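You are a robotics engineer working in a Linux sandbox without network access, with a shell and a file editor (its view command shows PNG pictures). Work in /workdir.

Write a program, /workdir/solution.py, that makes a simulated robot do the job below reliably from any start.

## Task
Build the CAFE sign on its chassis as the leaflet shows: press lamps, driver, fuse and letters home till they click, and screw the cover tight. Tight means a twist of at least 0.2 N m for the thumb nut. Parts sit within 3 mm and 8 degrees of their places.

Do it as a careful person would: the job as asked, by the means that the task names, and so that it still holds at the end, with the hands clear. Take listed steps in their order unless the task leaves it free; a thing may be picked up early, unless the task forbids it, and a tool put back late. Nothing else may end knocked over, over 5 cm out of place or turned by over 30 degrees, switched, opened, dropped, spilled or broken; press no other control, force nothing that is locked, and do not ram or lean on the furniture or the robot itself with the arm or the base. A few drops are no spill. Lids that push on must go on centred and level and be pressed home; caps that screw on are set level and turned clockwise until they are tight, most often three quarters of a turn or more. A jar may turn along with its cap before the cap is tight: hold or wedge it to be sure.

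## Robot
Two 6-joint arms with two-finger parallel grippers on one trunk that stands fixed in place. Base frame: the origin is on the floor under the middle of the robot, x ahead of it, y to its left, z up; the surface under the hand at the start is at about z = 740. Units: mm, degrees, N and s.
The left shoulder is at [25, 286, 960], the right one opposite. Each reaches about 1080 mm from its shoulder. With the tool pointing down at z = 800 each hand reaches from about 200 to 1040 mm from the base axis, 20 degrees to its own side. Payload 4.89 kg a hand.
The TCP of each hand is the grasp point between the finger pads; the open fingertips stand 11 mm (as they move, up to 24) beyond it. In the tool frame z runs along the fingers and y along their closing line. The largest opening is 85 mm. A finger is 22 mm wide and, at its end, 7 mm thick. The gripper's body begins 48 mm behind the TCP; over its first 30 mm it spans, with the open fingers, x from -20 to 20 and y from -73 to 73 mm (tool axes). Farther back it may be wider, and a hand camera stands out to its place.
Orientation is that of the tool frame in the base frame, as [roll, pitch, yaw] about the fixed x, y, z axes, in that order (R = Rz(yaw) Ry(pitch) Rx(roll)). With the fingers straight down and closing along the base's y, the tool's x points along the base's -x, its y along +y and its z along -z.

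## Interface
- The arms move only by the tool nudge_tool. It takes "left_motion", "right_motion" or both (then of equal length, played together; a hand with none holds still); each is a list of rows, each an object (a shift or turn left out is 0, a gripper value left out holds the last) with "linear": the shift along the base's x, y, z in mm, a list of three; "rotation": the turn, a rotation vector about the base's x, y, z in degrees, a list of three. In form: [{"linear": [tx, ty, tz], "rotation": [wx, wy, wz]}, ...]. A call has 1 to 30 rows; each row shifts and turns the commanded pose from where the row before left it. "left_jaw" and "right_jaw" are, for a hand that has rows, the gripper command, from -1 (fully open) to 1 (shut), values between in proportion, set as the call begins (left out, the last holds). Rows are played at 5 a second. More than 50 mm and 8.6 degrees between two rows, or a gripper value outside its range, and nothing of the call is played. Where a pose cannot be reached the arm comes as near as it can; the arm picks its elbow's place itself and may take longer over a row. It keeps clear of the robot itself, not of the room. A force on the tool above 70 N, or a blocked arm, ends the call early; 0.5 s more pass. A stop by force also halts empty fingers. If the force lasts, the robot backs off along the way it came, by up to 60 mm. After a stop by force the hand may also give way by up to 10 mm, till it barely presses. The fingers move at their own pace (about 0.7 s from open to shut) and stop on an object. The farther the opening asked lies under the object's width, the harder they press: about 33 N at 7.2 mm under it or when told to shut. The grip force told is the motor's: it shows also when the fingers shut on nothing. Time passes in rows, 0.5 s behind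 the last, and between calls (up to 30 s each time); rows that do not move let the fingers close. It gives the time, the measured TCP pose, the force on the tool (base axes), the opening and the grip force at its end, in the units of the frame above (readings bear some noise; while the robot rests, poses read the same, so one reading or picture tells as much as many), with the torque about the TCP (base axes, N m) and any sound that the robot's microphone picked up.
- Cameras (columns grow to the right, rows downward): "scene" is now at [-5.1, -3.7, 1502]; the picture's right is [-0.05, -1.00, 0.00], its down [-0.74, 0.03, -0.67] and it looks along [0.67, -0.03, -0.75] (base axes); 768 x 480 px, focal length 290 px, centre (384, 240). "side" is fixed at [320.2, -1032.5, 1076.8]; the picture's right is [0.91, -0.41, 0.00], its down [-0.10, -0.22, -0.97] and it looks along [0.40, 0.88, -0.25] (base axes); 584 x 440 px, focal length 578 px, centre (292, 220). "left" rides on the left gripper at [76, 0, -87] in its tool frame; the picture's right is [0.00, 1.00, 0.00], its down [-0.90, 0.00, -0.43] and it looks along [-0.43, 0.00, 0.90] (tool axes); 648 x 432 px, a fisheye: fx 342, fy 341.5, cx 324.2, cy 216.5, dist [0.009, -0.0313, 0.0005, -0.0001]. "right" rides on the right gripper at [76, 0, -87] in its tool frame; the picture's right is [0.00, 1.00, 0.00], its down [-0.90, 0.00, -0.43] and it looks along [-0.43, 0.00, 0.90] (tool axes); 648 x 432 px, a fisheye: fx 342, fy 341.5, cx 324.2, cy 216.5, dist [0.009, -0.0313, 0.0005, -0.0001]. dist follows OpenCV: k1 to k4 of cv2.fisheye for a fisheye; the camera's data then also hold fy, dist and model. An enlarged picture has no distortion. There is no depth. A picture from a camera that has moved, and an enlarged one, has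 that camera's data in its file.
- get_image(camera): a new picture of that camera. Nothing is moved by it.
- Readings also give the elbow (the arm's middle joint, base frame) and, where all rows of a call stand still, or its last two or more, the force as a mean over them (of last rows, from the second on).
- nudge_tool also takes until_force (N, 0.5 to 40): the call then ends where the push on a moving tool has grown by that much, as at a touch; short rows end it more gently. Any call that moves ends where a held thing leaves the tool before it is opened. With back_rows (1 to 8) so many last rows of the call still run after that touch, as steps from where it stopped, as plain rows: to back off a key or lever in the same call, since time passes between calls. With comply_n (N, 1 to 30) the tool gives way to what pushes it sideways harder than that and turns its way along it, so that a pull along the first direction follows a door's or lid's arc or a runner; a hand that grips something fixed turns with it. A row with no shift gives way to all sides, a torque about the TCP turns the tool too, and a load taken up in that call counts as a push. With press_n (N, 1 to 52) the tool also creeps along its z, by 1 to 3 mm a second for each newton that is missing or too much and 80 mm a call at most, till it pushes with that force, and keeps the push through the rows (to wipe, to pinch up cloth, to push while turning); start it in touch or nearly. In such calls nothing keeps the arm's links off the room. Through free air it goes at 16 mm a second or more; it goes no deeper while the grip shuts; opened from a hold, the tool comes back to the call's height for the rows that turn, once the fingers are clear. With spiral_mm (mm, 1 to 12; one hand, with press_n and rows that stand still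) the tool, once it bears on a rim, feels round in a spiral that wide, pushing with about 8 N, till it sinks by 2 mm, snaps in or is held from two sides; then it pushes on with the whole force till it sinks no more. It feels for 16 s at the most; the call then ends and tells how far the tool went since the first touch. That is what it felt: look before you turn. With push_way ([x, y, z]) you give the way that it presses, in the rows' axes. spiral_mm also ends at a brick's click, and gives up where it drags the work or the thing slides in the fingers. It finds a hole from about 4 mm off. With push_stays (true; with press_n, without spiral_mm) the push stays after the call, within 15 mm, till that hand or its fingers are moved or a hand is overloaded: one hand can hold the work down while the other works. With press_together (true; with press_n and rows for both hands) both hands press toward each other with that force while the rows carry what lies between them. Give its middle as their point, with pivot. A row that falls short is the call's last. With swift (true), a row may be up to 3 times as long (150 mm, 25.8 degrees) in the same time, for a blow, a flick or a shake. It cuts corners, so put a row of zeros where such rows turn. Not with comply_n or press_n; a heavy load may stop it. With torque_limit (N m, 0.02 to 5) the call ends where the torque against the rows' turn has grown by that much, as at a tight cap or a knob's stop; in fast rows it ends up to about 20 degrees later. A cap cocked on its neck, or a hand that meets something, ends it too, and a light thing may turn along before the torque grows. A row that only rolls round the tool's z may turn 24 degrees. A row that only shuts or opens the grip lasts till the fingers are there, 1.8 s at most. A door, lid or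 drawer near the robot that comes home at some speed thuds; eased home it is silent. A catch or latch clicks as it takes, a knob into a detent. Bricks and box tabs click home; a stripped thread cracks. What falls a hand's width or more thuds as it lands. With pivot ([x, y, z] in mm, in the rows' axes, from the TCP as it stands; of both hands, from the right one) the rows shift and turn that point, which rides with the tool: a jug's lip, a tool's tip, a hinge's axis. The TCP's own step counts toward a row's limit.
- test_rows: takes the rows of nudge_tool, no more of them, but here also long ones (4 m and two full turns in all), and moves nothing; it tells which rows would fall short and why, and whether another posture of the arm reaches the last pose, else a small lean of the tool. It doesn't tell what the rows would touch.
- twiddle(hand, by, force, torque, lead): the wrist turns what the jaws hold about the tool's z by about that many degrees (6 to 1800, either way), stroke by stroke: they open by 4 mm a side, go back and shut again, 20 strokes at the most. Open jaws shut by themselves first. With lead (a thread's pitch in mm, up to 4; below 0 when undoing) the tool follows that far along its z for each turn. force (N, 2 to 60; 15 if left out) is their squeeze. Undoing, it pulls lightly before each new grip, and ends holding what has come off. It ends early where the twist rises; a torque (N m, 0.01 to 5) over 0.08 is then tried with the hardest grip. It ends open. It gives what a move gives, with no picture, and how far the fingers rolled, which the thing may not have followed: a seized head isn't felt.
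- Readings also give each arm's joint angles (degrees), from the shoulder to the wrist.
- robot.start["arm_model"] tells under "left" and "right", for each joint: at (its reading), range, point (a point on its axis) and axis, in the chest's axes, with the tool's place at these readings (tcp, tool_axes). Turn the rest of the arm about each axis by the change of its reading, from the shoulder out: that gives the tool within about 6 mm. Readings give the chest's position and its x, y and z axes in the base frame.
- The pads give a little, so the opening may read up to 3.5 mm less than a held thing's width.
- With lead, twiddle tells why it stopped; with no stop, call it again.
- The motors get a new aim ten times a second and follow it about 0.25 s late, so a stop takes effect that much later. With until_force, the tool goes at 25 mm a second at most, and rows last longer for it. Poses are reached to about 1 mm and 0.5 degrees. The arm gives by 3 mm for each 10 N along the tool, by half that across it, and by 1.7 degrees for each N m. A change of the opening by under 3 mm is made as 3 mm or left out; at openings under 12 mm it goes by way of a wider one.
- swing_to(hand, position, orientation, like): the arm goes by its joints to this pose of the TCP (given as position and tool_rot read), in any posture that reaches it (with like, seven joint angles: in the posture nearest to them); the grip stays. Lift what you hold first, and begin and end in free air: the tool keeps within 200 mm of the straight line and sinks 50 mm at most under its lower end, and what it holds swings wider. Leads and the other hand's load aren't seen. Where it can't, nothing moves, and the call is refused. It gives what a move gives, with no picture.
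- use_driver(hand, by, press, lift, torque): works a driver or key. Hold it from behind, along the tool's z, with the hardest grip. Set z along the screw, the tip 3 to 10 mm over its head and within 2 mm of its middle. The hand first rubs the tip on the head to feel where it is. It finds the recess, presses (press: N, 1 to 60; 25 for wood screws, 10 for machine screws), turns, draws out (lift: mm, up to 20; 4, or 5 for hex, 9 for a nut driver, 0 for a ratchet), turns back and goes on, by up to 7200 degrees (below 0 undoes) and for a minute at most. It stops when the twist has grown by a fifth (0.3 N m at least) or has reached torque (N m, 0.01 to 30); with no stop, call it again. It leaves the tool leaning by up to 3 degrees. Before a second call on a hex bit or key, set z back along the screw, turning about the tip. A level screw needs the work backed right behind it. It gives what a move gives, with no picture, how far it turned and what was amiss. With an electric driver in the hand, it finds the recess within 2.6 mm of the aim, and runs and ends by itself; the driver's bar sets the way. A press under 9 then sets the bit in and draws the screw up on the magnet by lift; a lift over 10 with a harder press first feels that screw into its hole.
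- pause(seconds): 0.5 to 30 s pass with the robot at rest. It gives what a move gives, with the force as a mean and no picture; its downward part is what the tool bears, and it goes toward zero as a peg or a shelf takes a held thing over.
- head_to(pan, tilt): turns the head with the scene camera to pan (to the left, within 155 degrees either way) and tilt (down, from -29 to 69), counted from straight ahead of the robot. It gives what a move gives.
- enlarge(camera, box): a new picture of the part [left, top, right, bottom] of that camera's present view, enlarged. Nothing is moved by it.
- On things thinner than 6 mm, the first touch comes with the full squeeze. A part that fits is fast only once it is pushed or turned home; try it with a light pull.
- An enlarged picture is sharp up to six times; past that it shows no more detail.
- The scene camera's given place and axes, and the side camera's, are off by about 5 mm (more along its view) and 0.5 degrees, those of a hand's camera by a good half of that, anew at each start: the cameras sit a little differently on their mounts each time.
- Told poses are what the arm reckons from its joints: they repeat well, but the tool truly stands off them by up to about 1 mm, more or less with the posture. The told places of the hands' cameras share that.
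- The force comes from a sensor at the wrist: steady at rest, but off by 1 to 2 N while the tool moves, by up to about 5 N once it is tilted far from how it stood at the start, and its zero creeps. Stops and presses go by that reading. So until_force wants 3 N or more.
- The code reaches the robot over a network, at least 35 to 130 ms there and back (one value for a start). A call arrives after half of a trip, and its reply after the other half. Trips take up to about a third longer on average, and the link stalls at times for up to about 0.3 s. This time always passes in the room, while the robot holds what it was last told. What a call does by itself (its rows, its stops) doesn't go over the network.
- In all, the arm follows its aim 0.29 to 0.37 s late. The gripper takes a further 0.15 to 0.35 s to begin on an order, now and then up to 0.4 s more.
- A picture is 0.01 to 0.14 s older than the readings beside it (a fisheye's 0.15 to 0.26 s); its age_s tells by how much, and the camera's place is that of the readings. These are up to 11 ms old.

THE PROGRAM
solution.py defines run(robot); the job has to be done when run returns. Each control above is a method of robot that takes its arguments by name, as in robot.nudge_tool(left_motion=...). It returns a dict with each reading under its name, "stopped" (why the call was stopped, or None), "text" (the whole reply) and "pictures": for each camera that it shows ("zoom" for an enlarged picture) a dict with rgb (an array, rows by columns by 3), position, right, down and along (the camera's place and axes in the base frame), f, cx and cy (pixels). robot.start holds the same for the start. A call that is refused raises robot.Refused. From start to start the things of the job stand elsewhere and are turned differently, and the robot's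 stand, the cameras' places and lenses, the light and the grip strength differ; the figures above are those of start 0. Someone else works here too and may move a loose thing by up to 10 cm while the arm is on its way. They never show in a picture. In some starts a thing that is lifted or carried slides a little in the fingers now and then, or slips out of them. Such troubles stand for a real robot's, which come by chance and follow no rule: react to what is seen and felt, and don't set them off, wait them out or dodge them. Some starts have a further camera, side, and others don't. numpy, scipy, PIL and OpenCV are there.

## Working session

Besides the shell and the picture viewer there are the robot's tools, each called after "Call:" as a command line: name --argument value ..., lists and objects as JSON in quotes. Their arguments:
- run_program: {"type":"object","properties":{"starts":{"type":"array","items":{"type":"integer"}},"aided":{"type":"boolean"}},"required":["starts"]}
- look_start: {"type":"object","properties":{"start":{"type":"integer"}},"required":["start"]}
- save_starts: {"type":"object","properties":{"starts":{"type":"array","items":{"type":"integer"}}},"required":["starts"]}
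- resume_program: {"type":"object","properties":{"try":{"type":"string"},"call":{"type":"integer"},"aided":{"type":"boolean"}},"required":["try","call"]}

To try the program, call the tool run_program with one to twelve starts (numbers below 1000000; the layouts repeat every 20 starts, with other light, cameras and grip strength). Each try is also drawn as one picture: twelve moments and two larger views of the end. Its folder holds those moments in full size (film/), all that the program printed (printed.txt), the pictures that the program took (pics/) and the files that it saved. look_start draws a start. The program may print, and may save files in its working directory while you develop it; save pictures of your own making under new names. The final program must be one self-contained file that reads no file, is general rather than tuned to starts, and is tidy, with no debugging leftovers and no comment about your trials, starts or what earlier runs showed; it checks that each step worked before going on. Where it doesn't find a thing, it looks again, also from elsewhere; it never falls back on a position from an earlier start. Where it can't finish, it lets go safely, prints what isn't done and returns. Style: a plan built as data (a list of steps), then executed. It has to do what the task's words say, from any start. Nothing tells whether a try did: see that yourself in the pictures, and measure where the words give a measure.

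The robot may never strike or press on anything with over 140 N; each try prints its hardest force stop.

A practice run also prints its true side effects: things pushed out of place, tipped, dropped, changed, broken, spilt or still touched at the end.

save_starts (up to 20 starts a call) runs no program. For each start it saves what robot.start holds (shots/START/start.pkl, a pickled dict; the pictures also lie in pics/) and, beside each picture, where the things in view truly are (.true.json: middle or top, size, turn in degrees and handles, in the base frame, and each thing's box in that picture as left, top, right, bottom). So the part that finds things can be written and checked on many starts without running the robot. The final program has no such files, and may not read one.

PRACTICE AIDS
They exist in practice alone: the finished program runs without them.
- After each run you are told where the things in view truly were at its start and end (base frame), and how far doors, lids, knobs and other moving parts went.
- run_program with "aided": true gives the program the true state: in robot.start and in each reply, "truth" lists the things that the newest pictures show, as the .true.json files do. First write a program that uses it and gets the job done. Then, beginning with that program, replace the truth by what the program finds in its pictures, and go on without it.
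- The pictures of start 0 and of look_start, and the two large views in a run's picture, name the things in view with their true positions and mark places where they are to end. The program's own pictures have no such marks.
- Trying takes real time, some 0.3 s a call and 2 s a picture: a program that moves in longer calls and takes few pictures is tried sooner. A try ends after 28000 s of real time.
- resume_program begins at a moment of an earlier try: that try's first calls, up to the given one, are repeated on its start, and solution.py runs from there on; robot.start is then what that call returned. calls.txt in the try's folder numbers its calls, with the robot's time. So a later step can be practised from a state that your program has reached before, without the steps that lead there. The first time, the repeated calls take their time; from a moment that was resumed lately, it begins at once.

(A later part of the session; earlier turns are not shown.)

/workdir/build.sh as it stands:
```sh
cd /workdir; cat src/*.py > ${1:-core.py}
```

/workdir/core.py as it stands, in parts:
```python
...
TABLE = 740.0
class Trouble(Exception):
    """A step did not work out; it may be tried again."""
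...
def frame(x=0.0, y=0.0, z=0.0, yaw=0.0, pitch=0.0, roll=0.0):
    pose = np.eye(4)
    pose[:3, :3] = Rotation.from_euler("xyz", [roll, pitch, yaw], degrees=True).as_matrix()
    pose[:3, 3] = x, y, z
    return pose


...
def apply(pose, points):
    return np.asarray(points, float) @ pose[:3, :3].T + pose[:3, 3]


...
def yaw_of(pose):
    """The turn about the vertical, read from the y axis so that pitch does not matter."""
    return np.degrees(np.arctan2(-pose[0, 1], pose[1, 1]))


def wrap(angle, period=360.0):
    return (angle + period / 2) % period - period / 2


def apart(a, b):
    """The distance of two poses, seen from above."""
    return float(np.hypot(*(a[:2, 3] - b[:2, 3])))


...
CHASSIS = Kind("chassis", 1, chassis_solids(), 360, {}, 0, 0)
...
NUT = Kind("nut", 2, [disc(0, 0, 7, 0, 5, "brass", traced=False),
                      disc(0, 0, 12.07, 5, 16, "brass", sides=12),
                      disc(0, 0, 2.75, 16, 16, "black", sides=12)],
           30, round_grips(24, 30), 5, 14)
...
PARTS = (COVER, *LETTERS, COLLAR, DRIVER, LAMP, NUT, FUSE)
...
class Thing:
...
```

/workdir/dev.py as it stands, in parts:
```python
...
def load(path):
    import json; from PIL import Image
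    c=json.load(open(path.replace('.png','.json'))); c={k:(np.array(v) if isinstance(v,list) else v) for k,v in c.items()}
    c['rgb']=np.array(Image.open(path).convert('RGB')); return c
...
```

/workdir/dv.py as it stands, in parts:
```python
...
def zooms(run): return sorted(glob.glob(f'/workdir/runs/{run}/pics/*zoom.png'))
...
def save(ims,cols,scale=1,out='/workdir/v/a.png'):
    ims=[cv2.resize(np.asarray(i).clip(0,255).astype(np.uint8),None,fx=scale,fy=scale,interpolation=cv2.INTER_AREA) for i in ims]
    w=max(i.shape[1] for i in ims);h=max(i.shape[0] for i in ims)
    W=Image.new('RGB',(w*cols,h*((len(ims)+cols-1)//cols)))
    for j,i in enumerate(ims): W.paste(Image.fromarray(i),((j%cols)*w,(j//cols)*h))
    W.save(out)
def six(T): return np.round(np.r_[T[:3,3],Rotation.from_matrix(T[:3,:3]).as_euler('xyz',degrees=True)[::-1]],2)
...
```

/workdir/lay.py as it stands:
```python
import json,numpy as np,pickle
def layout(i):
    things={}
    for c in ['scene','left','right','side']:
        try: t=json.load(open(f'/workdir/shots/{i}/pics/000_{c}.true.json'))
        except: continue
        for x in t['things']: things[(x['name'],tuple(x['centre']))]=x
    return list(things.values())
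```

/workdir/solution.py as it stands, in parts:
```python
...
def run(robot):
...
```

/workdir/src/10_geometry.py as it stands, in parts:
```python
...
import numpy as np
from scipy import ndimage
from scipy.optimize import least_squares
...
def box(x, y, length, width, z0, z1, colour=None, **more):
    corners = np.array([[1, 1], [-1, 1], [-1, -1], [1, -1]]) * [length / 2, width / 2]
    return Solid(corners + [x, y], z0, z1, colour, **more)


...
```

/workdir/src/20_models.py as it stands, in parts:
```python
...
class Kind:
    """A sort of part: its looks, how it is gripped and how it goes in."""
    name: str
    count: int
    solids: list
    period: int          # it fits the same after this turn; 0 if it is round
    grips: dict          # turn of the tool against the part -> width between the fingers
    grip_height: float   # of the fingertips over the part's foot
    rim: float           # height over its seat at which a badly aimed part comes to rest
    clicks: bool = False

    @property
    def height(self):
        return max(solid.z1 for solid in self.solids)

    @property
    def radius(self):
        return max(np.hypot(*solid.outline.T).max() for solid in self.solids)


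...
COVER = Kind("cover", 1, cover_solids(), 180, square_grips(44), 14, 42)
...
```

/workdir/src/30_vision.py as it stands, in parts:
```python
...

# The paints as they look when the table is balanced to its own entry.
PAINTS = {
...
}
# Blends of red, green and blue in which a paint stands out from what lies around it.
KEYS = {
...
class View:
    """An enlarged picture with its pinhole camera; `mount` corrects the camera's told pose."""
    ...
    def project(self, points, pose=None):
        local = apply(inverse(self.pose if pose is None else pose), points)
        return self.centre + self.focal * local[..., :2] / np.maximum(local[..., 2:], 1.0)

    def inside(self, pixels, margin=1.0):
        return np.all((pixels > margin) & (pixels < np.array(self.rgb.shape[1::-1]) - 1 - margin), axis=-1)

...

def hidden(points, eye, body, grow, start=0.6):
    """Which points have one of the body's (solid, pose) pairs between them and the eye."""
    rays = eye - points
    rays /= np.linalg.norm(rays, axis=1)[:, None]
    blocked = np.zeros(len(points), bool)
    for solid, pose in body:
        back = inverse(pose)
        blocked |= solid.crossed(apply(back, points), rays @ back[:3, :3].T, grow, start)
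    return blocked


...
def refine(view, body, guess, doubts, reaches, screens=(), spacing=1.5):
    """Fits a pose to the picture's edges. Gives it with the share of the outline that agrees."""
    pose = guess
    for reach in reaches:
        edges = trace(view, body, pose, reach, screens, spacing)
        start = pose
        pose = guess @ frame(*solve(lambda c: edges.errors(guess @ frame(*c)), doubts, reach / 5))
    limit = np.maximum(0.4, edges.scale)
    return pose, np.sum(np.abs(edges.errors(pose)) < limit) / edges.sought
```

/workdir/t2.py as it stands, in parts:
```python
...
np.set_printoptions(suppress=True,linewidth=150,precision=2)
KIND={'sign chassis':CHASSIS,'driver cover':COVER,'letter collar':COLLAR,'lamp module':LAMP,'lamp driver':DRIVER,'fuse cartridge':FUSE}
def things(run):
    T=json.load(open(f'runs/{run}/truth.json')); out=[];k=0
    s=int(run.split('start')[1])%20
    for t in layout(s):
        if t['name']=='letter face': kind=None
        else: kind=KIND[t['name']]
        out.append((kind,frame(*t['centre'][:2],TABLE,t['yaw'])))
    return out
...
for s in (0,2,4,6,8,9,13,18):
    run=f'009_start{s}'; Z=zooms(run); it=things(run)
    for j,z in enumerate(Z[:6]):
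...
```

```bash
cd /workdir; python - <<'E'
s=open('src/30_vision.py').read()
a=s.index('# The paints as they look'); b=s.index('# Blends of red')
s=s[:a]+s[b:]
s=s.replace("        start = pose\n","")
s=s.replace('''

def hidden(''','''
    def covered(self, body):
        """The pixels behind the body's (solid, pose) pairs."""
        mask = np.zeros(self.rgb.shape[:2], np.uint8)
        for solid, pose in body:
            fill(mask, self.project(apply(pose, solid.corners)))
        return cv2.dilate(mask, np.ones((7, 7), np.uint8))


def fill(image, points, value=1):
    """Paints the convex hull of the points."""
    hull = cv2.convexHull(np.round(np.clip(points, -5000, 5000) * 16).astype(np.int32))
    cv2.fillConvexPoly(image, hull, value, shift=4)


def hidden(''',1)
open('src/30_vision.py','w').write(s)
E
cat > src/35_search.py <<'E'
# ---------------------------------------------------------------- finding things

TABLE_COLOUR = np.array([160, 110, 78])
# Each paint from glare to shade, in a picture that is balanced to TABLE_COLOUR.
PAINTS = {
    "table": [(217, 153, 110), (91, 59, 39)],
    "white": [(320, 302, 293), (201, 188, 182), (160, 145, 135)],
    "grey": [(208, 197, 197), (132, 121, 121), (90, 77, 73)],
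    "black": [(94, 88, 88), (55, 49, 48), (35, 25, 20), (14, 8, 4)],
    "slate": [(151, 151, 160), (85, 87, 97), (56, 49, 50)],
    "red": [(237, 126, 122), (217, 55, 48), (139, 33, 24), (89, 37, 25)],
    "yellow": [(279, 227, 108), (256, 187, 36), (168, 113, 15), (131, 87, 22)],
    "green": [(118, 171, 131), (53, 138, 80), (38, 70, 47), (40, 42, 25)],
    "blue": [(118, 146, 211), (54, 95, 177), (44, 59, 114), (53, 50, 67)],
    "orange": [(275, 168, 107), (243, 129, 59), (184, 86, 35)],
    "lemon": [(273, 254, 176), (245, 207, 83)],
    "brass": [(290, 245, 120), (175, 132, 52), (122, 68, 17)],
}


def tone(colours):
    """Brightness and two hues, in steps of about one noticeable difference."""
    red, green, blue = np.moveaxis(np.log(np.asarray(colours, np.float32) + 10), -1, 0)
    return np.stack([(red + green + blue) / 0.6, (red - green) / 0.09, (blue - green) / 0.09], axis=-1)


def resemblance(tones, paint):
    stops = tone(PAINTS[paint])
    nearest = np.inf
    for a, b in zip(stops, stops[1:]):
        share = np.clip((tones - a) @ (b - a) / np.sum((b - a) ** 2), 0, 1)
        nearest = np.minimum(nearest, np.sum((tones - a - share[..., None] * (b - a)) ** 2, axis=-1))
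    return 1 / (1 + (nearest / 2.5) ** 2)


def balanced(view, ground, covered):
    """The picture in the colours of PAINTS; most of the `ground` points have to be bare table."""
    pixels = view.project(ground)
    columns, rows = pixels[view.inside(pixels)].astype(int).T
    colours = view.rgb[rows, columns][covered[rows, columns] == 0]
    if len(colours) < 15:
        raise Trouble("the table is not in view")
    tones = tone(colours[::1 + len(colours) // 400])
    alike = np.linalg.norm(tones[:, None] - tones, axis=-1) < 1.2
    typical = colours[::1 + len(colours) // 400][alike[np.argmax(alike.sum(1))]]
    gain = TABLE_COLOUR / np.maximum(np.median(typical, axis=0), 1)
    return np.minimum(cv2.GaussianBlur(view.rgb, (0, 0), 0.7) * gain, 255 * gain.min()).astype(np.float32)


class Map:
    """Pictures from one place, laid flat on the table, with each cell's likeness to each paint."""

    def __init__(self, views, low, high, step, ground, screens=()):
        self.views, self.low, self.step, self.screens = views, np.array(low, float), step, screens
        xs, ys = np.meshgrid(np.arange(low[0], high[0], step), np.arange(low[1], high[1], step))
        self.grid = np.dstack([xs, ys, np.full(xs.shape, TABLE)])
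        colours = np.zeros(self.grid.shape, np.float32)
        self.open = np.zeros(xs.shape, bool)
        for view in views:
            pixels, covered = view.project(self.grid).astype(np.float32), view.covered(screens)
            seen = view.inside(pixels) & (cv2.remap(covered, pixels, None, cv2.INTER_NEAREST) == 0)
            colours[seen] = cv2.remap(balanced(view, ground, covered), pixels, None, cv2.INTER_LINEAR)[seen]
            self.open |= seen
        self.tones = tone(colours)
        self.known = {}

    def like(self, paint):
        """Each cell's likeness to the paint; cells that are hidden or explained tell nothing."""
        if paint not in self.known:
            self.known[paint] = resemblance(self.tones, paint)
        return np.where(self.open, self.known[paint], 0.3 if paint == "table" else 0.1).astype(np.float32)

    def cells(self, points):
        """Where the points appear on the map."""
        eye = self.views[0].eye
        flat = eye[:2] + (points[..., :2] - eye[:2]) * (eye[2] - TABLE) / (eye[2] - points[..., 2:])
        return (flat - self.low) / self.step

    def explain(self, body, margin=3.0):
        """Takes the body out of the search."""
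        mask = np.zeros(self.open.shape, np.uint8)
        for solid, pose in body:
            fill(mask, self.cells(apply(pose, solid.corners)))
        size = 2 * round(margin / self.step) + 1
        self.open &= cv2.dilate(mask, np.ones((size, size), np.uint8)) == 0

    def hunches(self, kind, count):
        """The places where the kind's paints come together best."""
        paints = {solid.colour for solid in kind.solids} - {None}
        blur = 0.45 * kind.radius / self.step / 2
        blend = np.prod([cv2.GaussianBlur(self.like(paint)[::2, ::2], (0, 0), blur) for paint in paints], axis=0)
        rows, columns = np.nonzero(blend == ndimage.maximum_filter(blend, int(3 * blur) + 3))
        best = np.argsort(-blend[rows, columns])[:count]
        eye, seen = self.views[0].eye, self.grid[2 * rows[best], 2 * columns[best], :2]
        return seen + (eye[:2] - seen) * 0.6 * min(kind.height, 28) / (eye[2] - TABLE)

    def template(self, kind, pose, corner, size):
        """How much each paint counts in each cell of a square, if the kind stands at the pose."""
        labels = np.zeros((size, size), np.uint8)
        names = [None, *PAINTS]
        for solid in kind.solids:
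            fill(labels, self.cells(apply(pose, solid.corners)) - corner, 1 + names.index(solid.colour))
        width = 2 * round(4 / self.step) + 1
        labels[(labels == 0) & (cv2.dilate(labels, np.ones((width, width), np.uint8)) > 0)] = 1 + names.index("table")
        areas = {names[label - 1]: labels == label for label in np.unique(labels) if label > 1}
        total = sum(np.sqrt(area.sum()) for area in areas.values())
        return {paint: (area / np.sqrt(area.sum()) / total).astype(np.float32) for paint, area in areas.items()}

    def match(self, kind, place, reach):
        """The likeliest pose of the kind within `reach` of the place."""
        lean = np.hypot(*(place - self.views[0].eye[:2])) / (self.views[0].eye[2] - TABLE - kind.height)
        half = int((1.15 * kind.radius + lean * kind.height / 2 + 8) / self.step)
        slack = int(reach / self.step)
        corner = np.round(self.cells(np.r_[place, TABLE + kind.height / 2])) - half
        size = 2 * (half + slack) + 1
        move = np.array([[1, 0, slack - corner[0]], [0, 1, slack - corner[1]]], np.float32)
        paints = {solid.colour for solid in kind.solids} - {None} | {"table"}
        patches = {paint: cv2.warpAffine(self.like(paint), move, (size, size), borderValue=0.1) for paint in paints}
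        best = Thing(kind, frame(*place, TABLE), 0.0)
        for yaw in np.arange(0, max(kind.period, 1), np.clip(300 / kind.radius, 4, 10)):
            template = self.template(kind, frame(*place, TABLE, yaw), corner, 2 * half + 1)
            scores = sum(cv2.matchTemplate(patches[paint], weights, cv2.TM_CCORR) for paint, weights in template.items())
            _, score, _, cell = cv2.minMaxLoc(scores)
            if score > best.score:
                best = Thing(kind, frame(*(place + (np.array(cell) - slack) * self.step), TABLE, yaw), score)
        return best

    def sharpen(self, thing):
        """Fits a matched thing to the edges in the picture that shows it best."""
        view = max(self.views, key=lambda v: -np.abs(v.project(thing.pose[:3, 3]) / v.rgb.shape[1::-1] - 0.5).max())
        body = [(solid, np.eye(4)) for solid in thing.kind.solids]
        doubts = [4, 4, 1e-3, 6 if thing.kind.period else 1e-3]
        try:
            thing.pose, _ = refine(view, body, thing.pose, doubts, (4, 2.5, 1.5), self.screens)
        except Trouble:
            pass
        return thing

    def find(self, kind, count, least=0.55):
        """Up to `count` things of the kind, the likeliest first."""
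        places = self.hunches(kind, count + (2 if kind is not CHASSIS else 1))
        matches = [self.match(kind, place, 8 + 0.4 * kind.radius) for place in places]
        found = []
        for thing in sorted(matches, key=lambda match: -match.score):
            if len(found) < count and thing.score > least and all(apart(thing.pose, t.pose) > kind.radius for t in found):
                found.append(self.sharpen(thing))
                self.explain(thing.body)
        return found


E
sh build.sh; cat > t3.py <<'E'
from dv import *
import json
np.set_printoptions(suppress=True,linewidth=150,precision=2)
NAME={'chassis':'sign chassis','cover':'driver cover','collar':'letter collar','lamp':'lamp module','driver':'lamp driver','fuse':'fuse cartridge'}
ground=np.array([[x,y,740.] for x in range(600,900,12) for y in range(-500,500,12)])
ims=[]
for s in (0,2,4,6,8,9,13,18):
    Z=zooms(f'009_start{s}'); L=layout(s); t=time.time()
    m=Map([View(load(z)) for z in Z[:3]],(450,-780),(1150,800),2.0,ground)
    t1=time.time()-t; out=[]
    im=(np.dstack([m.like('table'),m.like('white'),m.like('black')+m.like('slate')*.5])*255).clip(0,255).astype(np.uint8)
    for kind in (CHASSIS,*PARTS):
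        for th in m.find(kind,kind.count+(kind is not CHASSIS),0.3):
            T=[x for x in L if x['name']==NAME.get(kind.name,'letter face')]
            x=min(T,key=lambda x:np.hypot(*(x['centre'][:2]-th.pose[:2,3]))); d=th.pose[:2,3]-x['centre'][:2]
            out.append(f"{kind.name[-6:]} {th.score:.2f} "+(f"({d[0]:.0f},{d[1]:.0f},{wrap(yaw_of(th.pose)-x['yaw'],kind.period or 1):.0f})" if np.hypot(*d)<30 else f'?{th.pose[:2,3].round()}'))
            cv2.circle(im,tuple(int(c) for c in m.cells(th.pose[:3,3])),3,(255,255,0),-1)
    print(s,round(t1,1),round(time.time()-t,1),'; '.join(out)); ims.append(im[::-1,::-1].transpose(1,0,2))
save(ims,2,.9)
E
python t3.py
```

```text
0 0.6 28.3 hassis 0.73 ?[1017.   15.]; cover 0.87 (1,10,0); cover 0.57 ?[ 877. -727.]; tter C 0.82 (1,10,0); tter C 0.41 ?[1030.  193.]; tter A 0.78 (1,11,0); tter A 0.43 ?[949. 185.]; tter F 0.76 (1,10,1); tter F 0.32 ?[1086. -155.]; tter E 0.77 (1,8,2); tter E 0.41 ?[1067. -219.]; collar 0.85 (0,12,-0); collar 0.84 (-0,11,0); collar 0.83 (-0,11,0); collar 0.41 ?[919. 762.]; collar 0.33 ?[488. 755.]; driver 0.76 (1,10,1); driver 0.39 ?[1007. -204.]; lamp 0.79 (1,8,-0); lamp 0.79 (-0,9,-0); lamp 0.77 (1,9,1); lamp 0.77 (1,8,1); lamp 0.42 ?[ 965. -208.]; fuse 0.83 (1,9,-0)
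2 0.4 26.7 hassis 0.53 ?[1047. -136.]; cover 0.85 (4,6,0); cover 0.55 ?[ 910. -727.]; tter C 0.73 (4,9,0); tter C 0.39 ?[1025.   44.]; tter A 0.73 (5,11,0); tter A 0.39 ?[1023.   93.]; tter F 0.79 (5,9,-0); tter F 0.42 ?[1069.  122.]; tter E 0.77 (5,11,0); tter E 0.31 ?[1075.   64.]; collar 0.81 (4,4,1); collar 0.81 (3,7,-0); collar 0.80 (3,6,1); collar 0.75 (4,5,1); collar 0.50 ?[885. 744.]; driver 0.73 (6,6,0); driver 0.43 ?[473. 633.]; lamp 0.82 (4,6,0); lamp 0.78 (4,5,0); lamp 0.77 (6,10,0); lamp 0.77 (5,7,2); lamp 0.33 ?[463. 764.]; fuse 0.80 (5,7,-0)
4 0.3 26.8 hassis 0.91 (10,-12,1); cover 0.83 (8,-13,-0); cover 0.49 ?[919. 742.]; tter C 0.80 (12,-15,0); tter C 0.31 ?[1072.    3.]; tter A 0.79 (10,-14,-0); tter A 0.34 ?[1074.  -48.]; tter F 0.76 (12,-16,-0); tter E 0.77 (9,-14,0); tter E 0.40 ?[1072. -244.]; collar 0.78 (9,-13,0); collar 0.75 (8,-13,1); collar 0.75 (9,-13,0); collar 0.34 ?[ 827. -738.]; collar 0.33 ?[ 969. -194.]; driver 0.73 (9,-11,1); driver 0.44 ?[ 989. -247.]; lamp 0.82 (9,-12,-0); lamp 0.79 (8,-12,-1); lamp 0.74 (7,-12,0); lamp 0.73 (8,-13,-0); lamp 0.32 ?[1025.   39.]; fuse 0.79 (9,-13,-0)
6 0.3 26.8 hassis 0.90 (-13,-5,-2); cover 0.87 (-10,-8,-1); cover 0.46 ?[889. 742.]; tter C 0.80 (-16,-3,-0); tter A 0.78 (-13,-4,-0); tter A 0.32 ?[1082.  -95.]; tter F 0.75 (-14,-3,-2); tter F 0.42 ?[1022.  -79.]; tter E 0.72 (-18,-3,0); tter E 0.42 ?[1019.  -17.]; collar 0.84 (-11,-10,0); collar 0.80 (-15,-11,2); collar 0.80 (-11,-7,0); collar 0.47 ?[487. 755.]; collar 0.40 ?[ 814. -721.]; driver 0.77 (-12,-3,-1); driver 0.38 ?[1091.  -39.]; lamp 0.75 (-13,-5,0); lamp 0.75 (-11,-8,1); lamp 0.75 (-12,-7,0); lamp 0.72 (-12,-5,-0); lamp 0.40 ?[1027.   24.]; fuse 0.80 (-17,-3,-0)
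8 0.3 27.9 hassis 0.70 ?[1014.  -93.]; cover 0.87 (0,1,0); cover 0.57 ?[ 862. -727.]; tter C 0.82 (5,-2,-0); tter C 0.45 ?[952.  89.]; tter A 0.81 (4,-0,0); tter A 0.42 ?[1003.   94.]; tter F 0.81 (9,-2,0); tter F 0.35 ?[ 696. -746.]; tter E 0.76 (6,-2,-0); tter E 0.40 ?[1026. -320.]; collar 0.85 (1,2,0); collar 0.83 (0,1,0); collar 0.81 (2,2,1); collar 0.58 (7,1,0); collar 0.43 ?[904. 748.]; driver 0.78 (6,-2,0); driver 0.40 ?[ 968. -300.]; lamp 0.81 (2,0,1); lamp 0.79 (5,1,1); lamp 0.79 (1,0,0); lamp 0.78 (5,-0,1); lamp 0.40 ?[ 930. -300.]; fuse 0.84 (6,-3,0)
9 0.3 28.8 hassis 0.59 ?[1047.  229.]; cover 0.86 (-5,-2,0); cover 0.49 ?[883. 743.]; tter C 0.80 (-0,-0,0); tter C 0.40 ?[1010.   41.]; tter A 0.78 (-1,-0,1); tter A 0.42 ?[1012.  -10.]; tter F 0.78 (-1,-1,-0); tter F 0.31 ?[930. 218.]; tter E 0.75 (-0,-1,1); tter E 0.41 ?[1071.  -25.]; collar 0.83 (-5,-0,-0); collar 0.83 (-3,-1,0); collar 0.80 (-8,-2,-2); collar 0.80 (-2,-0,1); collar 0.43 ?[ 839. -723.]; driver 0.79 (-2,0,-2); driver 0.38 ?[1082.   29.]; lamp 0.79 (-5,-1,-0); lamp 0.78 (-3,-0,0); lamp 0.76 (-2,-1,1); lamp 0.76 (-2,-1,0); lamp 0.34 ?[1116.  394.]; nut 0.34 ?[797. 689.]; fuse 0.82 (-0,-1,0)
13 0.3 27.2 hassis 0.91 (-9,-2,1); cover 0.87 (-7,-6,0); cover 0.54 ?[883. 744.]; tter C 0.81 (-12,-1,0); tter C 0.31 ?[1077.   95.]; tter A 0.77 (-11,-1,-1); tter A 0.31 ?[1071.  170.]; tter F 0.78 (-10,-1,0); tter F 0.32 ?[1049.   41.]; tter E 0.78 (-11,-1,-0); tter E 0.41 ?[1016. -148.]; collar 0.85 (-8,-5,0); collar 0.83 (-10,-5,-0); collar 0.82 (-10,-7,-1); collar 0.78 (-10,-6,1); collar 0.45 ?[ 821. -724.]; driver 0.77 (-10,0,-1); driver 0.40 ?[ 953. -132.]; lamp 0.78 (-9,-4,0); lamp 0.78 (-9,-5,0); lamp 0.75 (-9,-4,-1); lamp 0.74 (-9,-1,-0); lamp 0.39 ?[ 913. -136.]; fuse 0.83 (-11,0,0)
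18 0.3 27.2 hassis 0.55 ?[1048. -175.]; cover 0.87 (7,-7,-0); cover 0.50 ?[ 815. -727.]; tter C 0.66 (11,-11,-1); tter C 0.40 ?[1004.   10.]; tter A 0.71 (10,-15,-1); tter A 0.43 ?[1004.   57.]; tter F 0.79 (4,-9,-0); tter F 0.41 ?[1049.   71.]; tter E 0.79 (3,-11,-0); tter E 0.34 ?[1107. -344.]; collar 0.84 (12,-3,-0); collar 0.83 (12,-7,0); collar 0.82 (10,-6,0); collar 0.48 ?[542. 757.]; collar 0.45 ?[928. 752.]; driver 0.43 ?[474. 623.]; driver 0.42 ?[469. 717.]; lamp 0.80 (10,-12,0); lamp 0.79 (7,-4,-2); lamp 0.79 (7,-4,-0); lamp 0.39 ?[467. 758.]; fuse 0.83 (4,-9,0)
```

View /workdir/v/a.png

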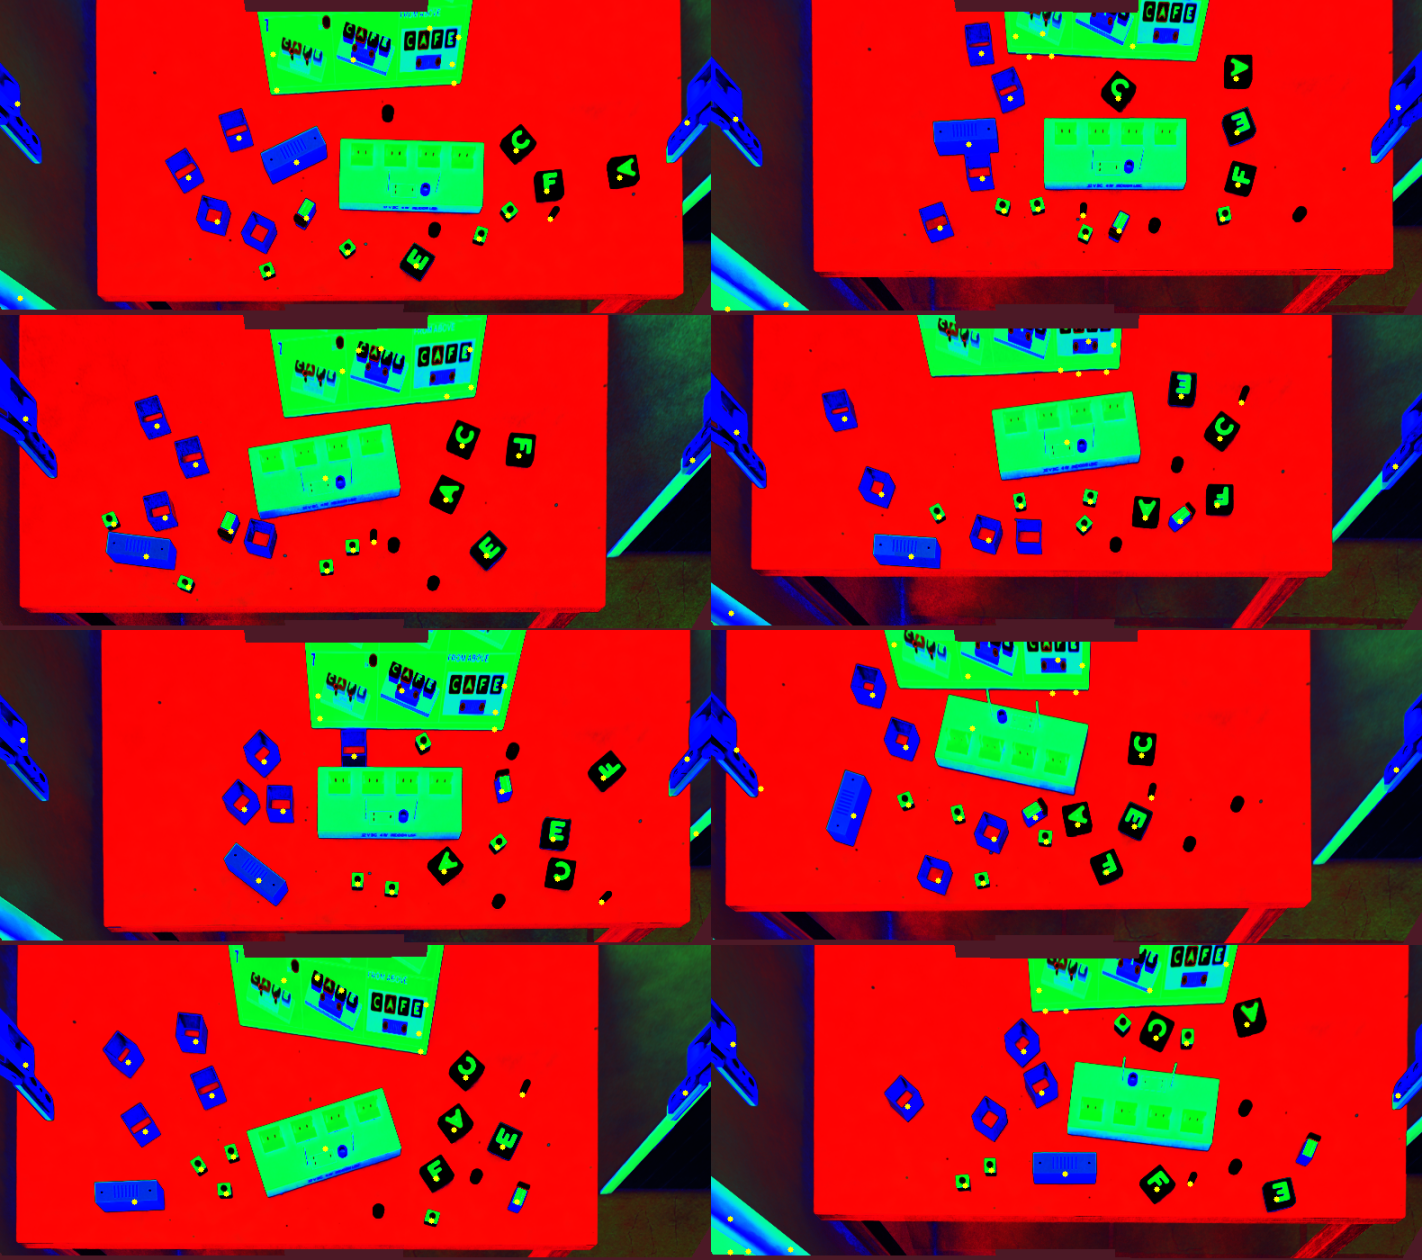

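```bash
cd /workdir; cat > t4.py <<'E'
from dv import *
import cProfile
ground=np.array([[x,y,740.] for x in range(600,900,12) for y in range(-500,500,12)])
Z=zooms('009_start0')
m=Map([View(load(z)) for z in Z[:3]],(450,-780),(1150,800),2.0,ground)
def f():
    for kind in (CHASSIS,*PARTS):
        t=time.time(); m.find(kind,kind.count); print(kind.name,time.time()-t)
cProfile.run('f()','v/prof'); import pstats; pstats.Stats('v/prof').sort_stats('tottime').print_stats(10)
print(m.hunches(NUT,4), m.match(NUT,np.array([628.,-165]),12))
c=m.cells(np.array([628.,-162,750])).astype(int); np.set_printoptions(precision=1,suppress=True,linewidth=200); print(m.like('brass')[c[1]-8:c[1]+9,c[0]-10:c[0]+11]); print(m.tones[c[1]+3,c[0]-10:c[0]+11]*[.2,.09,.09])
E
python t4.py
```

```text
chassis 11.302227258682251
cover 2.515244960784912
letter C 1.6405918598175049
letter A 1.632697582244873
letter F 1.8105649948120117
letter E 1.7220499515533447
collar 0.7992525100708008
driver 1.4636390209197998
lamp 1.3613545894622803
nut 0.11544609069824219
fuse 0.07499814033508301
Thu Dec 24 11:37:06 2026    v/prof

         876087 function calls (875345 primitive calls) in 24.438 seconds

   Ordered by: internal time
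   List reduced from 343 to 10 due to restriction <10>

   ncalls  tottime  percall  cumtime  percall filename:lineno(function)
     3813   20.861    0.005   20.861    0.005 {matchTemplate}
    18970    0.328    0.000    0.328    0.000 {method 'reduce' of 'numpy.ufunc' objects}
     1164    0.317    0.000    1.213    0.001 /workdir/core.py:498(template)
       12    0.305    0.025    0.477    0.040 /workdir/core.py:428(resemblance)
     5095    0.266    0.000    0.387    0.000 /workdir/core.py:24(frame)
    18211    0.186    0.000    0.193    0.000 /workdir/core.py:38(apply)
     9576    0.136    0.000    0.141    0.000 /workdir/core.py:474(cells)
     2370    0.127    0.000   21.127    0.009 {built-in method builtins.sum}
    24678    0.092    0.000    0.092    0.000 {method 'astype' of 'numpy.ndarray' objects}
       39    0.077    0.002   22.653    0.581 /workdir/core.py:510(match)


[[1048.66847599 -150.09728601]
 [ 452.234238    746.52901879]
 [1001.2697286  -146.1473904 ]
 [ 997.31983299 -169.84676409]] Thing(kind=Kind(name='nut', count=2, solids=[<core.Solid object at 0x7ffb5eb4f110>, <core.Solid object at 0x7ffb5eb4f070>, <core.Solid object at 0x7ffb5eb4f250>], period=30, grips={0: 24, 30: 24, 60: 24, 90: 24, 120: 24, 150: 24, 180: 24, 210: 24, 240: 24, 270: 24, 300: 24, 330: 24}, grip_height=5, rim=14, clicks=False), pose=array([[ 9.84807753e-01, -1.73648178e-01,  0.00000000e+00,
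         6.30000000e+02],
       [ 1.73648178e-01,  9.84807753e-01,  0.00000000e+00,
        -1.65000000e+02],
       [ 0.00000000e+00,  0.00000000e+00,  1.00000000e+00,
         7.40000000e+02],
       [ 0.00000000e+00,  0.00000000e+00,  0.00000000e+00,
         1.00000000e+00]]), score=0.7319045662879944)
[[0.  0.  0.  0.  0.  0.  0.  0.  0.  0.  0.  0.  0.  0.  0.  0.  0.  0.  0.  0.  0. ]
 [0.  0.  0.  0.  0.  0.  0.  0.  0.  0.  0.  0.1 0.1 0.2 0.1 0.1 0.  0.  0.  0.  0. ]
 [0.  0.  0.  0.  0.  0.  0.  0.  0.  0.1 0.4 0.9 1.  1.  1.  0.8 0.3 0.1 0.  0.  0. ]
 [0.  0.  0.  0.  0.  0.  0.  0.1 0.8 0.9 1.  1.  1.  1.  1.  1.  1.  0.5 0.1 0.  0. ]
 [0.  0.  0.  0.  0.  0.1 0.7 1.  0.9 1.  1.  1.  1.  1.  1.  1.  1.  1.  0.4 0.  0. ]
 [0.  0.  0.  0.  0.1 0.9 1.  1.  1.  1.  1.  1.  1.  1.  1.  1.  1.  1.  0.8 0.1 0. ]
 [0.  0.  0.  0.  0.9 1.  0.9 0.9 1.  1.  1.  1.  0.8 0.3 0.5 1.  1.  1.  1.  0.2 0. ]
 [0.  0.  0.  0.1 1.  1.  1.  1.  1.  1.  1.  0.8 0.1 0.  0.1 0.7 1.  1.  1.  0.4 0. ]
 [0.  0.  0.  0.2 1.  1.  1.  1.  1.  1.  1.  0.9 0.1 0.  0.1 0.8 1.  1.  1.  0.3 0. ]
 [0.  0.  0.  0.2 1.  1.  0.8 1.  1.  1.  1.  1.  0.8 0.7 0.8 1.  1.  1.  1.  0.2 0. ]
 [0.  0.  0.  0.1 1.  1.  1.  1.  1.  1.  1.  1.  1.  1.  1.  1.  1.  1.  0.9 0.1 0. ]
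 [0.  0.  0.  0.  0.8 1.  1.  1.  1.  1.  1.  1.  1.  1.  1.  1.  1.  1.  0.3 0.  0. ]
 [0.  0.  0.  0.  0.1 1.  1.  1.  1.  1.  1.  1.  1.  1.  1.  1.  1.  0.3 0.  0.  0. ]
 [0.  0.  0.  0.  0.  0.1 0.8 0.9 1.  1.  0.9 0.9 0.9 0.9 0.9 0.5 0.1 0.  0.  0.  0. ]
 [0.  0.  0.  0.  0.  0.  0.1 0.2 0.2 0.2 0.2 0.2 0.1 0.1 0.  0.  0.  0.  0.  0.  0. ]
 [0.  0.  0.  0.  0.  0.  0.  0.  0.  0.  0.  0.  0.  0.  0.  0.  0.  0.  0.  0.  0. ]
 [0.  0.  0.  0.  0.  0.  0.  0.  0.  0.  0.  0.  0.  0.  0.  0.  0.  0.  0.  0.  0. ]]
[[ 4.7  0.3 -0.3]
 [ 4.6  0.3 -0.3]
 [ 4.5  0.4 -0.3]
 [ 4.4  0.4 -0.6]
 [ 4.3  0.5 -0.9]
 [ 4.3  0.5 -1.1]
 [ 4.3  0.5 -1.1]
 [ 4.4  0.5 -1. ]
 [ 4.7  0.3 -0.8]
 [ 4.8  0.3 -0.8]
 [ 4.8  0.2 -0.8]
 [ 4.8  0.2 -0.8]
 [ 4.8  0.2 -0.8]
 [ 4.8  0.2 -0.8]
 [ 4.8  0.2 -0.8]
 [ 4.8  0.2 -0.8]
 [ 4.8  0.3 -0.8]
 [ 4.8  0.3 -0.8]
 [ 4.8  0.3 -0.6]
 [ 4.7  0.3 -0.4]
 [ 4.7  0.4 -0.3]]
```

```bash
cd /workdir; python - <<'E'
import cv2,numpy as np,time
print(cv2.__version__,cv2.getNumThreads())
a=np.random.rand(90,90).astype(np.float32); b=np.random.rand(65,65).astype(np.float32)
for n in (2,1):
    cv2.setNumThreads(n); t=time.time()
    for i in range(100): cv2.matchTemplate(a,b,cv2.TM_CCORR)
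    print((time.time()-t)*10,'ms')
from scipy import fft
t=time.time()
for i in range(100): fft.irfft2(fft.rfft2(b,(90,90)),(90,90))
print((time.time()-t)*10,'ms')
W=np.lib.stride_tricks.sliding_window_view(a,(26,26)); r,c=np.random.randint(65,size=(2,200)); t=time.time()
for i in range(100): W[r,c].mean(0)
print((time.time()-t)*10,'ms')
E
```

```text
4.12.0 2
3.2886672019958496 ms
3.3403396606445312 ms
0.09544610977172852 ms
0.07990360260009766 ms
```

```bash
cd /workdir; python - <<'E'
s=open('src/35_search.py').read()
a=s.index('    def hunches'); b=s.index('    def sharpen')
s=s[:a]+'''    def hunches(self, kind, count):
        """The places where the kind's larger patches of paint come together best."""
        paints = {solid.colour for solid in kind.solids if np.ptp(solid.outline, axis=0).max() > kind.radius / 3}
        blur = 0.45 * kind.radius / self.step / 2
        blend = np.prod([cv2.GaussianBlur(self.like(p)[::2, ::2], (0, 0), blur) for p in paints - {None}], axis=0)
        rows, columns = np.nonzero(blend == ndimage.maximum_filter(blend, int(2 * blur) + 3))
        best = np.argsort(-blend[rows, columns])[:count]
        eye, seen = self.views[0].eye, self.grid[2 * rows[best], 2 * columns[best], :2]
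        return seen + (eye[:2] - seen) * 0.6 * min(kind.height, 28) / (eye[2] - TABLE)

    def template(self, kind, pose, corner, size):
        """How much each paint counts in each cell of a square, if the kind stands at the pose."""
        labels = np.zeros((size, size), np.uint8)
        codes = {paint: 1 + i for i, paint in enumerate([None, *PAINTS])}
        for solid in kind.solids:
            fill(labels, self.cells(apply(pose, solid.corners)) - corner, codes[solid.colour])
        width = 2 * round(4 / self.step) + 1
        labels[(labels == 0) & (cv2.dilate(labels, np.ones((width, width), np.uint8)) > 0)] = codes["table"]
        areas = {paint: labels == codes[paint] for paint in kind.paints | {"table"}}
        roots = {paint: np.sqrt(area.sum() + 1) for paint, area in areas.items()}
        return {paint: area * np.float32(1 / roots[paint] / sum(roots.values())) for paint, area in areas.items()}

    def match(self, kind, place, reach):
        """The likeliest pose of the kind within `reach` of the place."""
        lean = np.hypot(*(place - self.views[0].eye[:2])) / (self.views[0].eye[2] - TABLE - kind.height)
        half = int((1.15 * kind.radius + lean * kind.height / 2 + 8) / self.step)
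        slack = int(reach / self.step)
        corner = np.round(self.cells(np.r_[place, TABLE + kind.height / 2])) - half
        shape = (fft.next_fast_len(2 * (half + slack) + 1, real=True),) * 2
        move = np.array([[1, 0, slack - corner[0]], [0, 1, slack - corner[1]]], np.float32)
        spectra = {paint: fft.rfft2(cv2.warpAffine(self.like(paint), move, shape, borderValue=0.1))
                   for paint in kind.paints | {"table"}}
        best = Thing(kind, frame(*place, TABLE), 0.0)
        for yaw in np.arange(0, max(kind.period, 1), np.clip(400 / kind.radius, 4, 10)):
            template = self.template(kind, frame(*place, TABLE, yaw), corner, 2 * half + 1)
            product = sum(spectra[paint] * fft.rfft2(weights, shape).conj() for paint, weights in template.items())
            _, score, _, cell = cv2.minMaxLoc(fft.irfft2(product, shape)[:2 * slack + 1, :2 * slack + 1])
            if score > best.score:
                best = Thing(kind, frame(*(place + (np.array(cell) - slack) * self.step), TABLE, yaw), score)
        return best

'''+s[b:]
a=s.index('    def find(')
s=s[:a]+'''    def find(self, kind, count):
        """Up to `count` things of the kind, the likeliest first."""
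        matches = [self.match(kind, place, 8 + 0.5 * kind.radius) for place in self.hunches(kind, count + 3)]
        found = []
        for thing in sorted(matches, key=lambda match: -match.score):
            if len(found) < count and thing.score > 0.52 and all(apart(thing.pose, t.pose) > kind.radius for t in found):
                found.append(self.sharpen(thing))
                self.explain(thing.body)
        return found

    def largest(self, cells, width):
        """The convex hull of the largest patch among the cells, without what is narrower than `width`."""
        size = int(width / self.step) | 1
        cells = cv2.morphologyEx(cells.astype(np.uint8), cv2.MORPH_OPEN, np.ones((size, size), np.uint8))
        outlines, _ = cv2.findContours(cells, cv2.RETR_EXTERNAL, cv2.CHAIN_APPROX_SIMPLE)
        hull = np.zeros(self.open.shape, np.uint8)
        if outlines:
            fill(hull, max(outlines, key=cv2.contourArea)[:, 0])
        return hull > 0

    def depth(self, cells):
        """How far each cell lies inside the patch; below 0 if it is outside."""
        return (ndimage.distance_transform_edt(cells) - ndimage.distance_transform_edt(~cells)) * self.step


class Room:
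    """The table as the head sees it: its bare surface, the wall at its left end and the leaflet on it."""

    def __init__(self, survey):
        self.survey = survey
        table = survey.largest(survey.like("table") > 0.6, 40)
        if not table.any():
            raise Trouble("the table is not in view")
        self.inland = survey.depth(table)
        self.wall = np.percentile(np.max(np.where(table, survey.grid[..., 1], -np.inf), axis=0), 60)
        self.ground = survey.grid[(self.inland > 30) & (survey.like("table") > 0.6)][::37]
        self.leaflet = []
        survey.open &= self.inland > -30

    def find_leaflet(self):
        """Takes the largest white patch for the leaflet, which leans back from its lower edge."""
        survey = self.survey
        sheet = survey.largest(ndimage.binary_fill_holes(survey.like("white") > 0.6), 40)
        if sheet.sum() * survey.step ** 2 < 100 ** 2:
            return
        rows = np.nonzero(sheet.any(axis=1))[0]
        edge = survey.grid[rows, sheet[rows].argmax(axis=1), :2]
        slope, x, *_ = stats.siegelslopes(edge[::3, 0], edge[::3, 1])
        foot = edge[np.abs(edge[:, 0] - x - slope * edge[:, 1]) < 6, 1]
        y = (foot.min() + foot.max()) / 2
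        pose = frame(x + slope * y, y, TABLE, -np.degrees(np.arctan(slope)), LEAFLET_LEAN)
        self.leaflet = [(box(40, 0, 80, np.ptp(foot) + 10, -30, 330), pose)]
        self.inland = np.minimum(self.inland, -survey.depth(sheet))
        survey.open &= self.inland > -30


'''
s=s.replace('TABLE_COLOUR = np.array','LEAFLET_LEAN = 15.0\nTABLE_COLOUR = np.array')
open('src/35_search.py','w').write(s)
s=open('src/10_geometry.py').read()
s=s.replace('from scipy import ndimage','from scipy import fft, ndimage, stats'); open('src/10_geometry.py','w').write(s)
s=open('src/20_models.py').read()
s=s.replace('''    @property
    def radius''','''    @property
    def paints(self):
        return {solid.colour for solid in self.solids} - {None}

    @property
    def radius'''); open('src/20_models.py','w').write(s)
s=open('t3.py').read()
s=s.replace("    for kind in (CHASSIS,*PARTS):\n","    room=Room(m)\n    for kind in (CHASSIS,*PARTS):\n        if kind is COVER: room.find_leaflet(); out.append(f'wall {room.wall} leaflet {six(room.leaflet[0][1])} {np.ptp(room.leaflet[0][0].outline,axis=0)}'); im[~m.open]//=2\n").replace(",0.3)",")")
open('t3.py','w').write(s)
E
sh build.sh; python t3.py; python - <<'E'
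import sys; sys.path.insert(0,'/workdir')
from dv import *
c=load('/workdir/runs/009_start0/pics/005_scene.png'); v=View(c)
def ray(u): return v.pose[:3,:3]@np.r_[(np.array(u)-v.centre)/v.focal,1]
b=[v.eye+ray(u)*(742-v.eye[2])/ray(u)[2] for u in ((335.5,209),(438,205))]; w=np.linalg.norm(b[0]-b[1]); print(b,w)
for z in range(950,1080,15):
    t=[v.eye+ray(u)*(z-v.eye[2])/ray(u)[2] for u in ((331,131.5),(438.5,129))]; print(z,np.round(t),round(np.linalg.norm(t[0]-t[1])),np.degrees(np.arctan2((t[0]+t[1]-b[0]-b[1])[0]/2,z-740)),np.linalg.norm(t[0]-b[0]))
E
```

```text
0 0.5 5.1 hassis 0.91 (1,9,0); wall 584.0 leaflet [951.28 -13.   740.     3.18  15.     0.  ] [ 80. 432.]; cover 0.86 (1,10,0); cover 0.53 ?[ 821. -692.]; tter C 0.83 (1,10,0); tter A 0.77 (1,12,1); tter F 0.75 (1,10,1); tter E 0.77 (1,8,2); collar 0.85 (0,12,-0); collar 0.84 (-0,11,0); collar 0.82 (-0,11,0); collar 0.82 (1,10,0); driver 0.76 (1,10,1); lamp 0.78 (1,8,-0); lamp 0.78 (-0,9,-0); lamp 0.76 (1,9,1); lamp 0.76 (1,8,1); fuse 0.82 (1,9,-0)
2 0.4 4.9 hassis 0.90 (6,9,1); wall 574.0 leaflet [1022.54  -71.    740.     -2.64   15.      0.  ] [ 80. 428.]; cover 0.83 (3,6,1); cover 0.57 ?[ 854. -692.]; tter C 0.80 (4,9,0); tter A 0.73 (5,11,-1); tter F 0.77 (6,9,-2); tter E 0.77 (5,11,0); collar 0.83 (4,4,1); collar 0.81 (3,7,-0); collar 0.79 (3,7,2); collar 0.75 (4,5,1); driver 0.72 (6,6,0); lamp 0.81 (4,6,0); lamp 0.77 (4,5,0); lamp 0.77 (6,10,0); lamp 0.76 (5,7,2); fuse 0.79 (5,7,-0)
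4 0.2 4.8 hassis 0.91 (10,-12,1); wall 754.0 leaflet [944.35 -44.   740.     6.16  15.     0.  ] [ 80. 434.]; cover 0.83 (8,-13,-0); tter C 0.79 (12,-15,0); tter A 0.79 (10,-14,-0); tter F 0.74 (12,-17,-0); tter E 0.76 (9,-14,0); collar 0.79 (9,-13,0); collar 0.77 (9,-13,0); collar 0.77 (8,-13,1); collar 0.74 (8,-12,-0); collar 0.53 ?[926. 729.]; driver 0.73 (9,-11,1); lamp 0.81 (9,-12,-0); lamp 0.78 (8,-12,-1); lamp 0.73 (7,-12,0); lamp 0.72 (8,-13,-0); fuse 0.78 (9,-13,-0)
6 0.2 4.4 hassis 0.89 (-14,-6,-2); wall 706.0 leaflet [1021.19  101.    740.      2.66   15.      0.  ] [ 80. 428.]; cover 0.87 (-10,-8,-1); tter C 0.80 (-16,-3,-0); tter A 0.76 (-13,-4,-1); tter F 0.76 (-14,-3,-1); tter E 0.72 (-18,-3,1); collar 0.84 (-12,-9,-1); collar 0.81 (-10,-6,0); collar 0.79 (-11,-7,1); collar 0.79 (-15,-11,1); driver 0.76 (-12,-3,-1); lamp 0.75 (-13,-5,0); lamp 0.75 (-11,-8,1); lamp 0.74 (-12,-7,0); lamp 0.71 (-12,-5,-0); fuse 0.80 (-17,-3,-0)
8 0.2 4.4 hassis 0.89 (5,1,0); wall 572.0 leaflet [ 930. -107.  740.    0.   15.    0.] [ 80. 436.]; cover 0.87 (0,1,0); cover 0.56 ?[ 845. -713.]; tter C 0.82 (5,-2,-0); tter A 0.81 (4,-0,0); tter F 0.81 (9,-2,0); tter E 0.76 (6,-2,-0); collar 0.84 (1,2,0); collar 0.83 (0,1,0); collar 0.81 (2,2,1); collar 0.58 (7,1,0); driver 0.78 (6,-2,0); lamp 0.80 (2,0,1); lamp 0.79 (5,1,1); lamp 0.78 (1,0,0); lamp 0.78 (5,-0,1); fuse 0.84 (6,-3,0)
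9 0.2 4.5 hassis 0.89 (-3,0,-1); wall 766.0 leaflet [1018.  169.  740.    0.   15.    0.] [ 80. 428.]; cover 0.85 (-5,-2,0); tter C 0.79 (-0,-0,0); tter A 0.79 (-1,-0,0); tter F 0.78 (-1,-1,-0); tter E 0.74 (-0,-1,0); collar 0.83 (-3,-1,0); collar 0.83 (-5,-0,-1); collar 0.80 (-8,-2,3); collar 0.80 (-2,-0,1); driver 0.78 (-2,0,-2); lamp 0.78 (-5,-1,-0); lamp 0.77 (-3,-0,0); lamp 0.75 (-2,-1,1); lamp 0.75 (-2,-1,0); fuse 0.81 (-0,-1,0)
13 0.2 4.7 hassis 0.91 (-10,-3,-0); wall 762.0 leaflet [939.3   65.   740.    -8.82  15.    -0.  ] [ 80. 412.]; cover 0.87 (-7,-6,-0); cover 0.53 ?[875. 737.]; tter C 0.81 (-12,-1,1); tter A 0.77 (-11,-1,-0); tter F 0.78 (-10,-1,-0); tter E 0.78 (-11,-1,-1); collar 0.84 (-8,-6,0); collar 0.83 (-10,-5,-1); collar 0.82 (-10,-7,-2); collar 0.77 (-10,-6,1); driver 0.77 (-10,0,-1); lamp 0.77 (-9,-4,0); lamp 0.77 (-9,-5,0); lamp 0.74 (-9,-4,-1); lamp 0.74 (-9,-1,-0); fuse 0.82 (-11,0,0)
[array([938.49621803, 197.92246626, 742.        ]), array([ 964.53310137, -231.08014287,  742.        ])] 429.7919937998617
950 [[1208.  224.  950.]
 [1232. -241.  950.]] 466 51.945333530646195 341.31720226036236
965 [[1175.  218.  965.]
 [1198. -235.  965.]] 453 46.28356134458175 325.8418687156641
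980 [[1143.  212.  980.]
 [1165. -228.  980.]] 441 40.13757495042503 313.84731092385573
995 [[1110.  206.  995.]
 [1132. -222.  995.]] 428 33.600060528749566 305.74346445492347
1010 [[1077.  200. 1010.]
 [1099. -215. 1010.]] 416 26.815085061394367 301.8438633737765
1025 [[1045.  194. 1025.]
 [1065. -209. 1025.]] 403 19.964239606461533 302.31124685108784
1040 [[1012.  188. 1040.]
 [1032. -202. 1040.]] 391 13.239787328250262 307.1256785188371
1055 [[ 979.  182. 1055.]
 [ 999. -196. 1055.]] 378 6.813769284992131 316.08858751210414
1070 [[ 947.  176. 1070.]
 [ 966. -189. 1070.]] 365 0.814643000040205 328.8609557577222Traceback (most recent call last):
  File "/workdir/t3.py", line 14, in <module>
    if kind is COVER: room.find_leaflet(); out.append(f'wall {room.wall} leaflet {six(room.leaflet[0][1])} {np.ptp(room.leaflet[0][0].outline,axis=0)}'); im[~m.open]//=2
                                                                                      ~~~~~~~~~~~~^^^
IndexError: list index out of range
```

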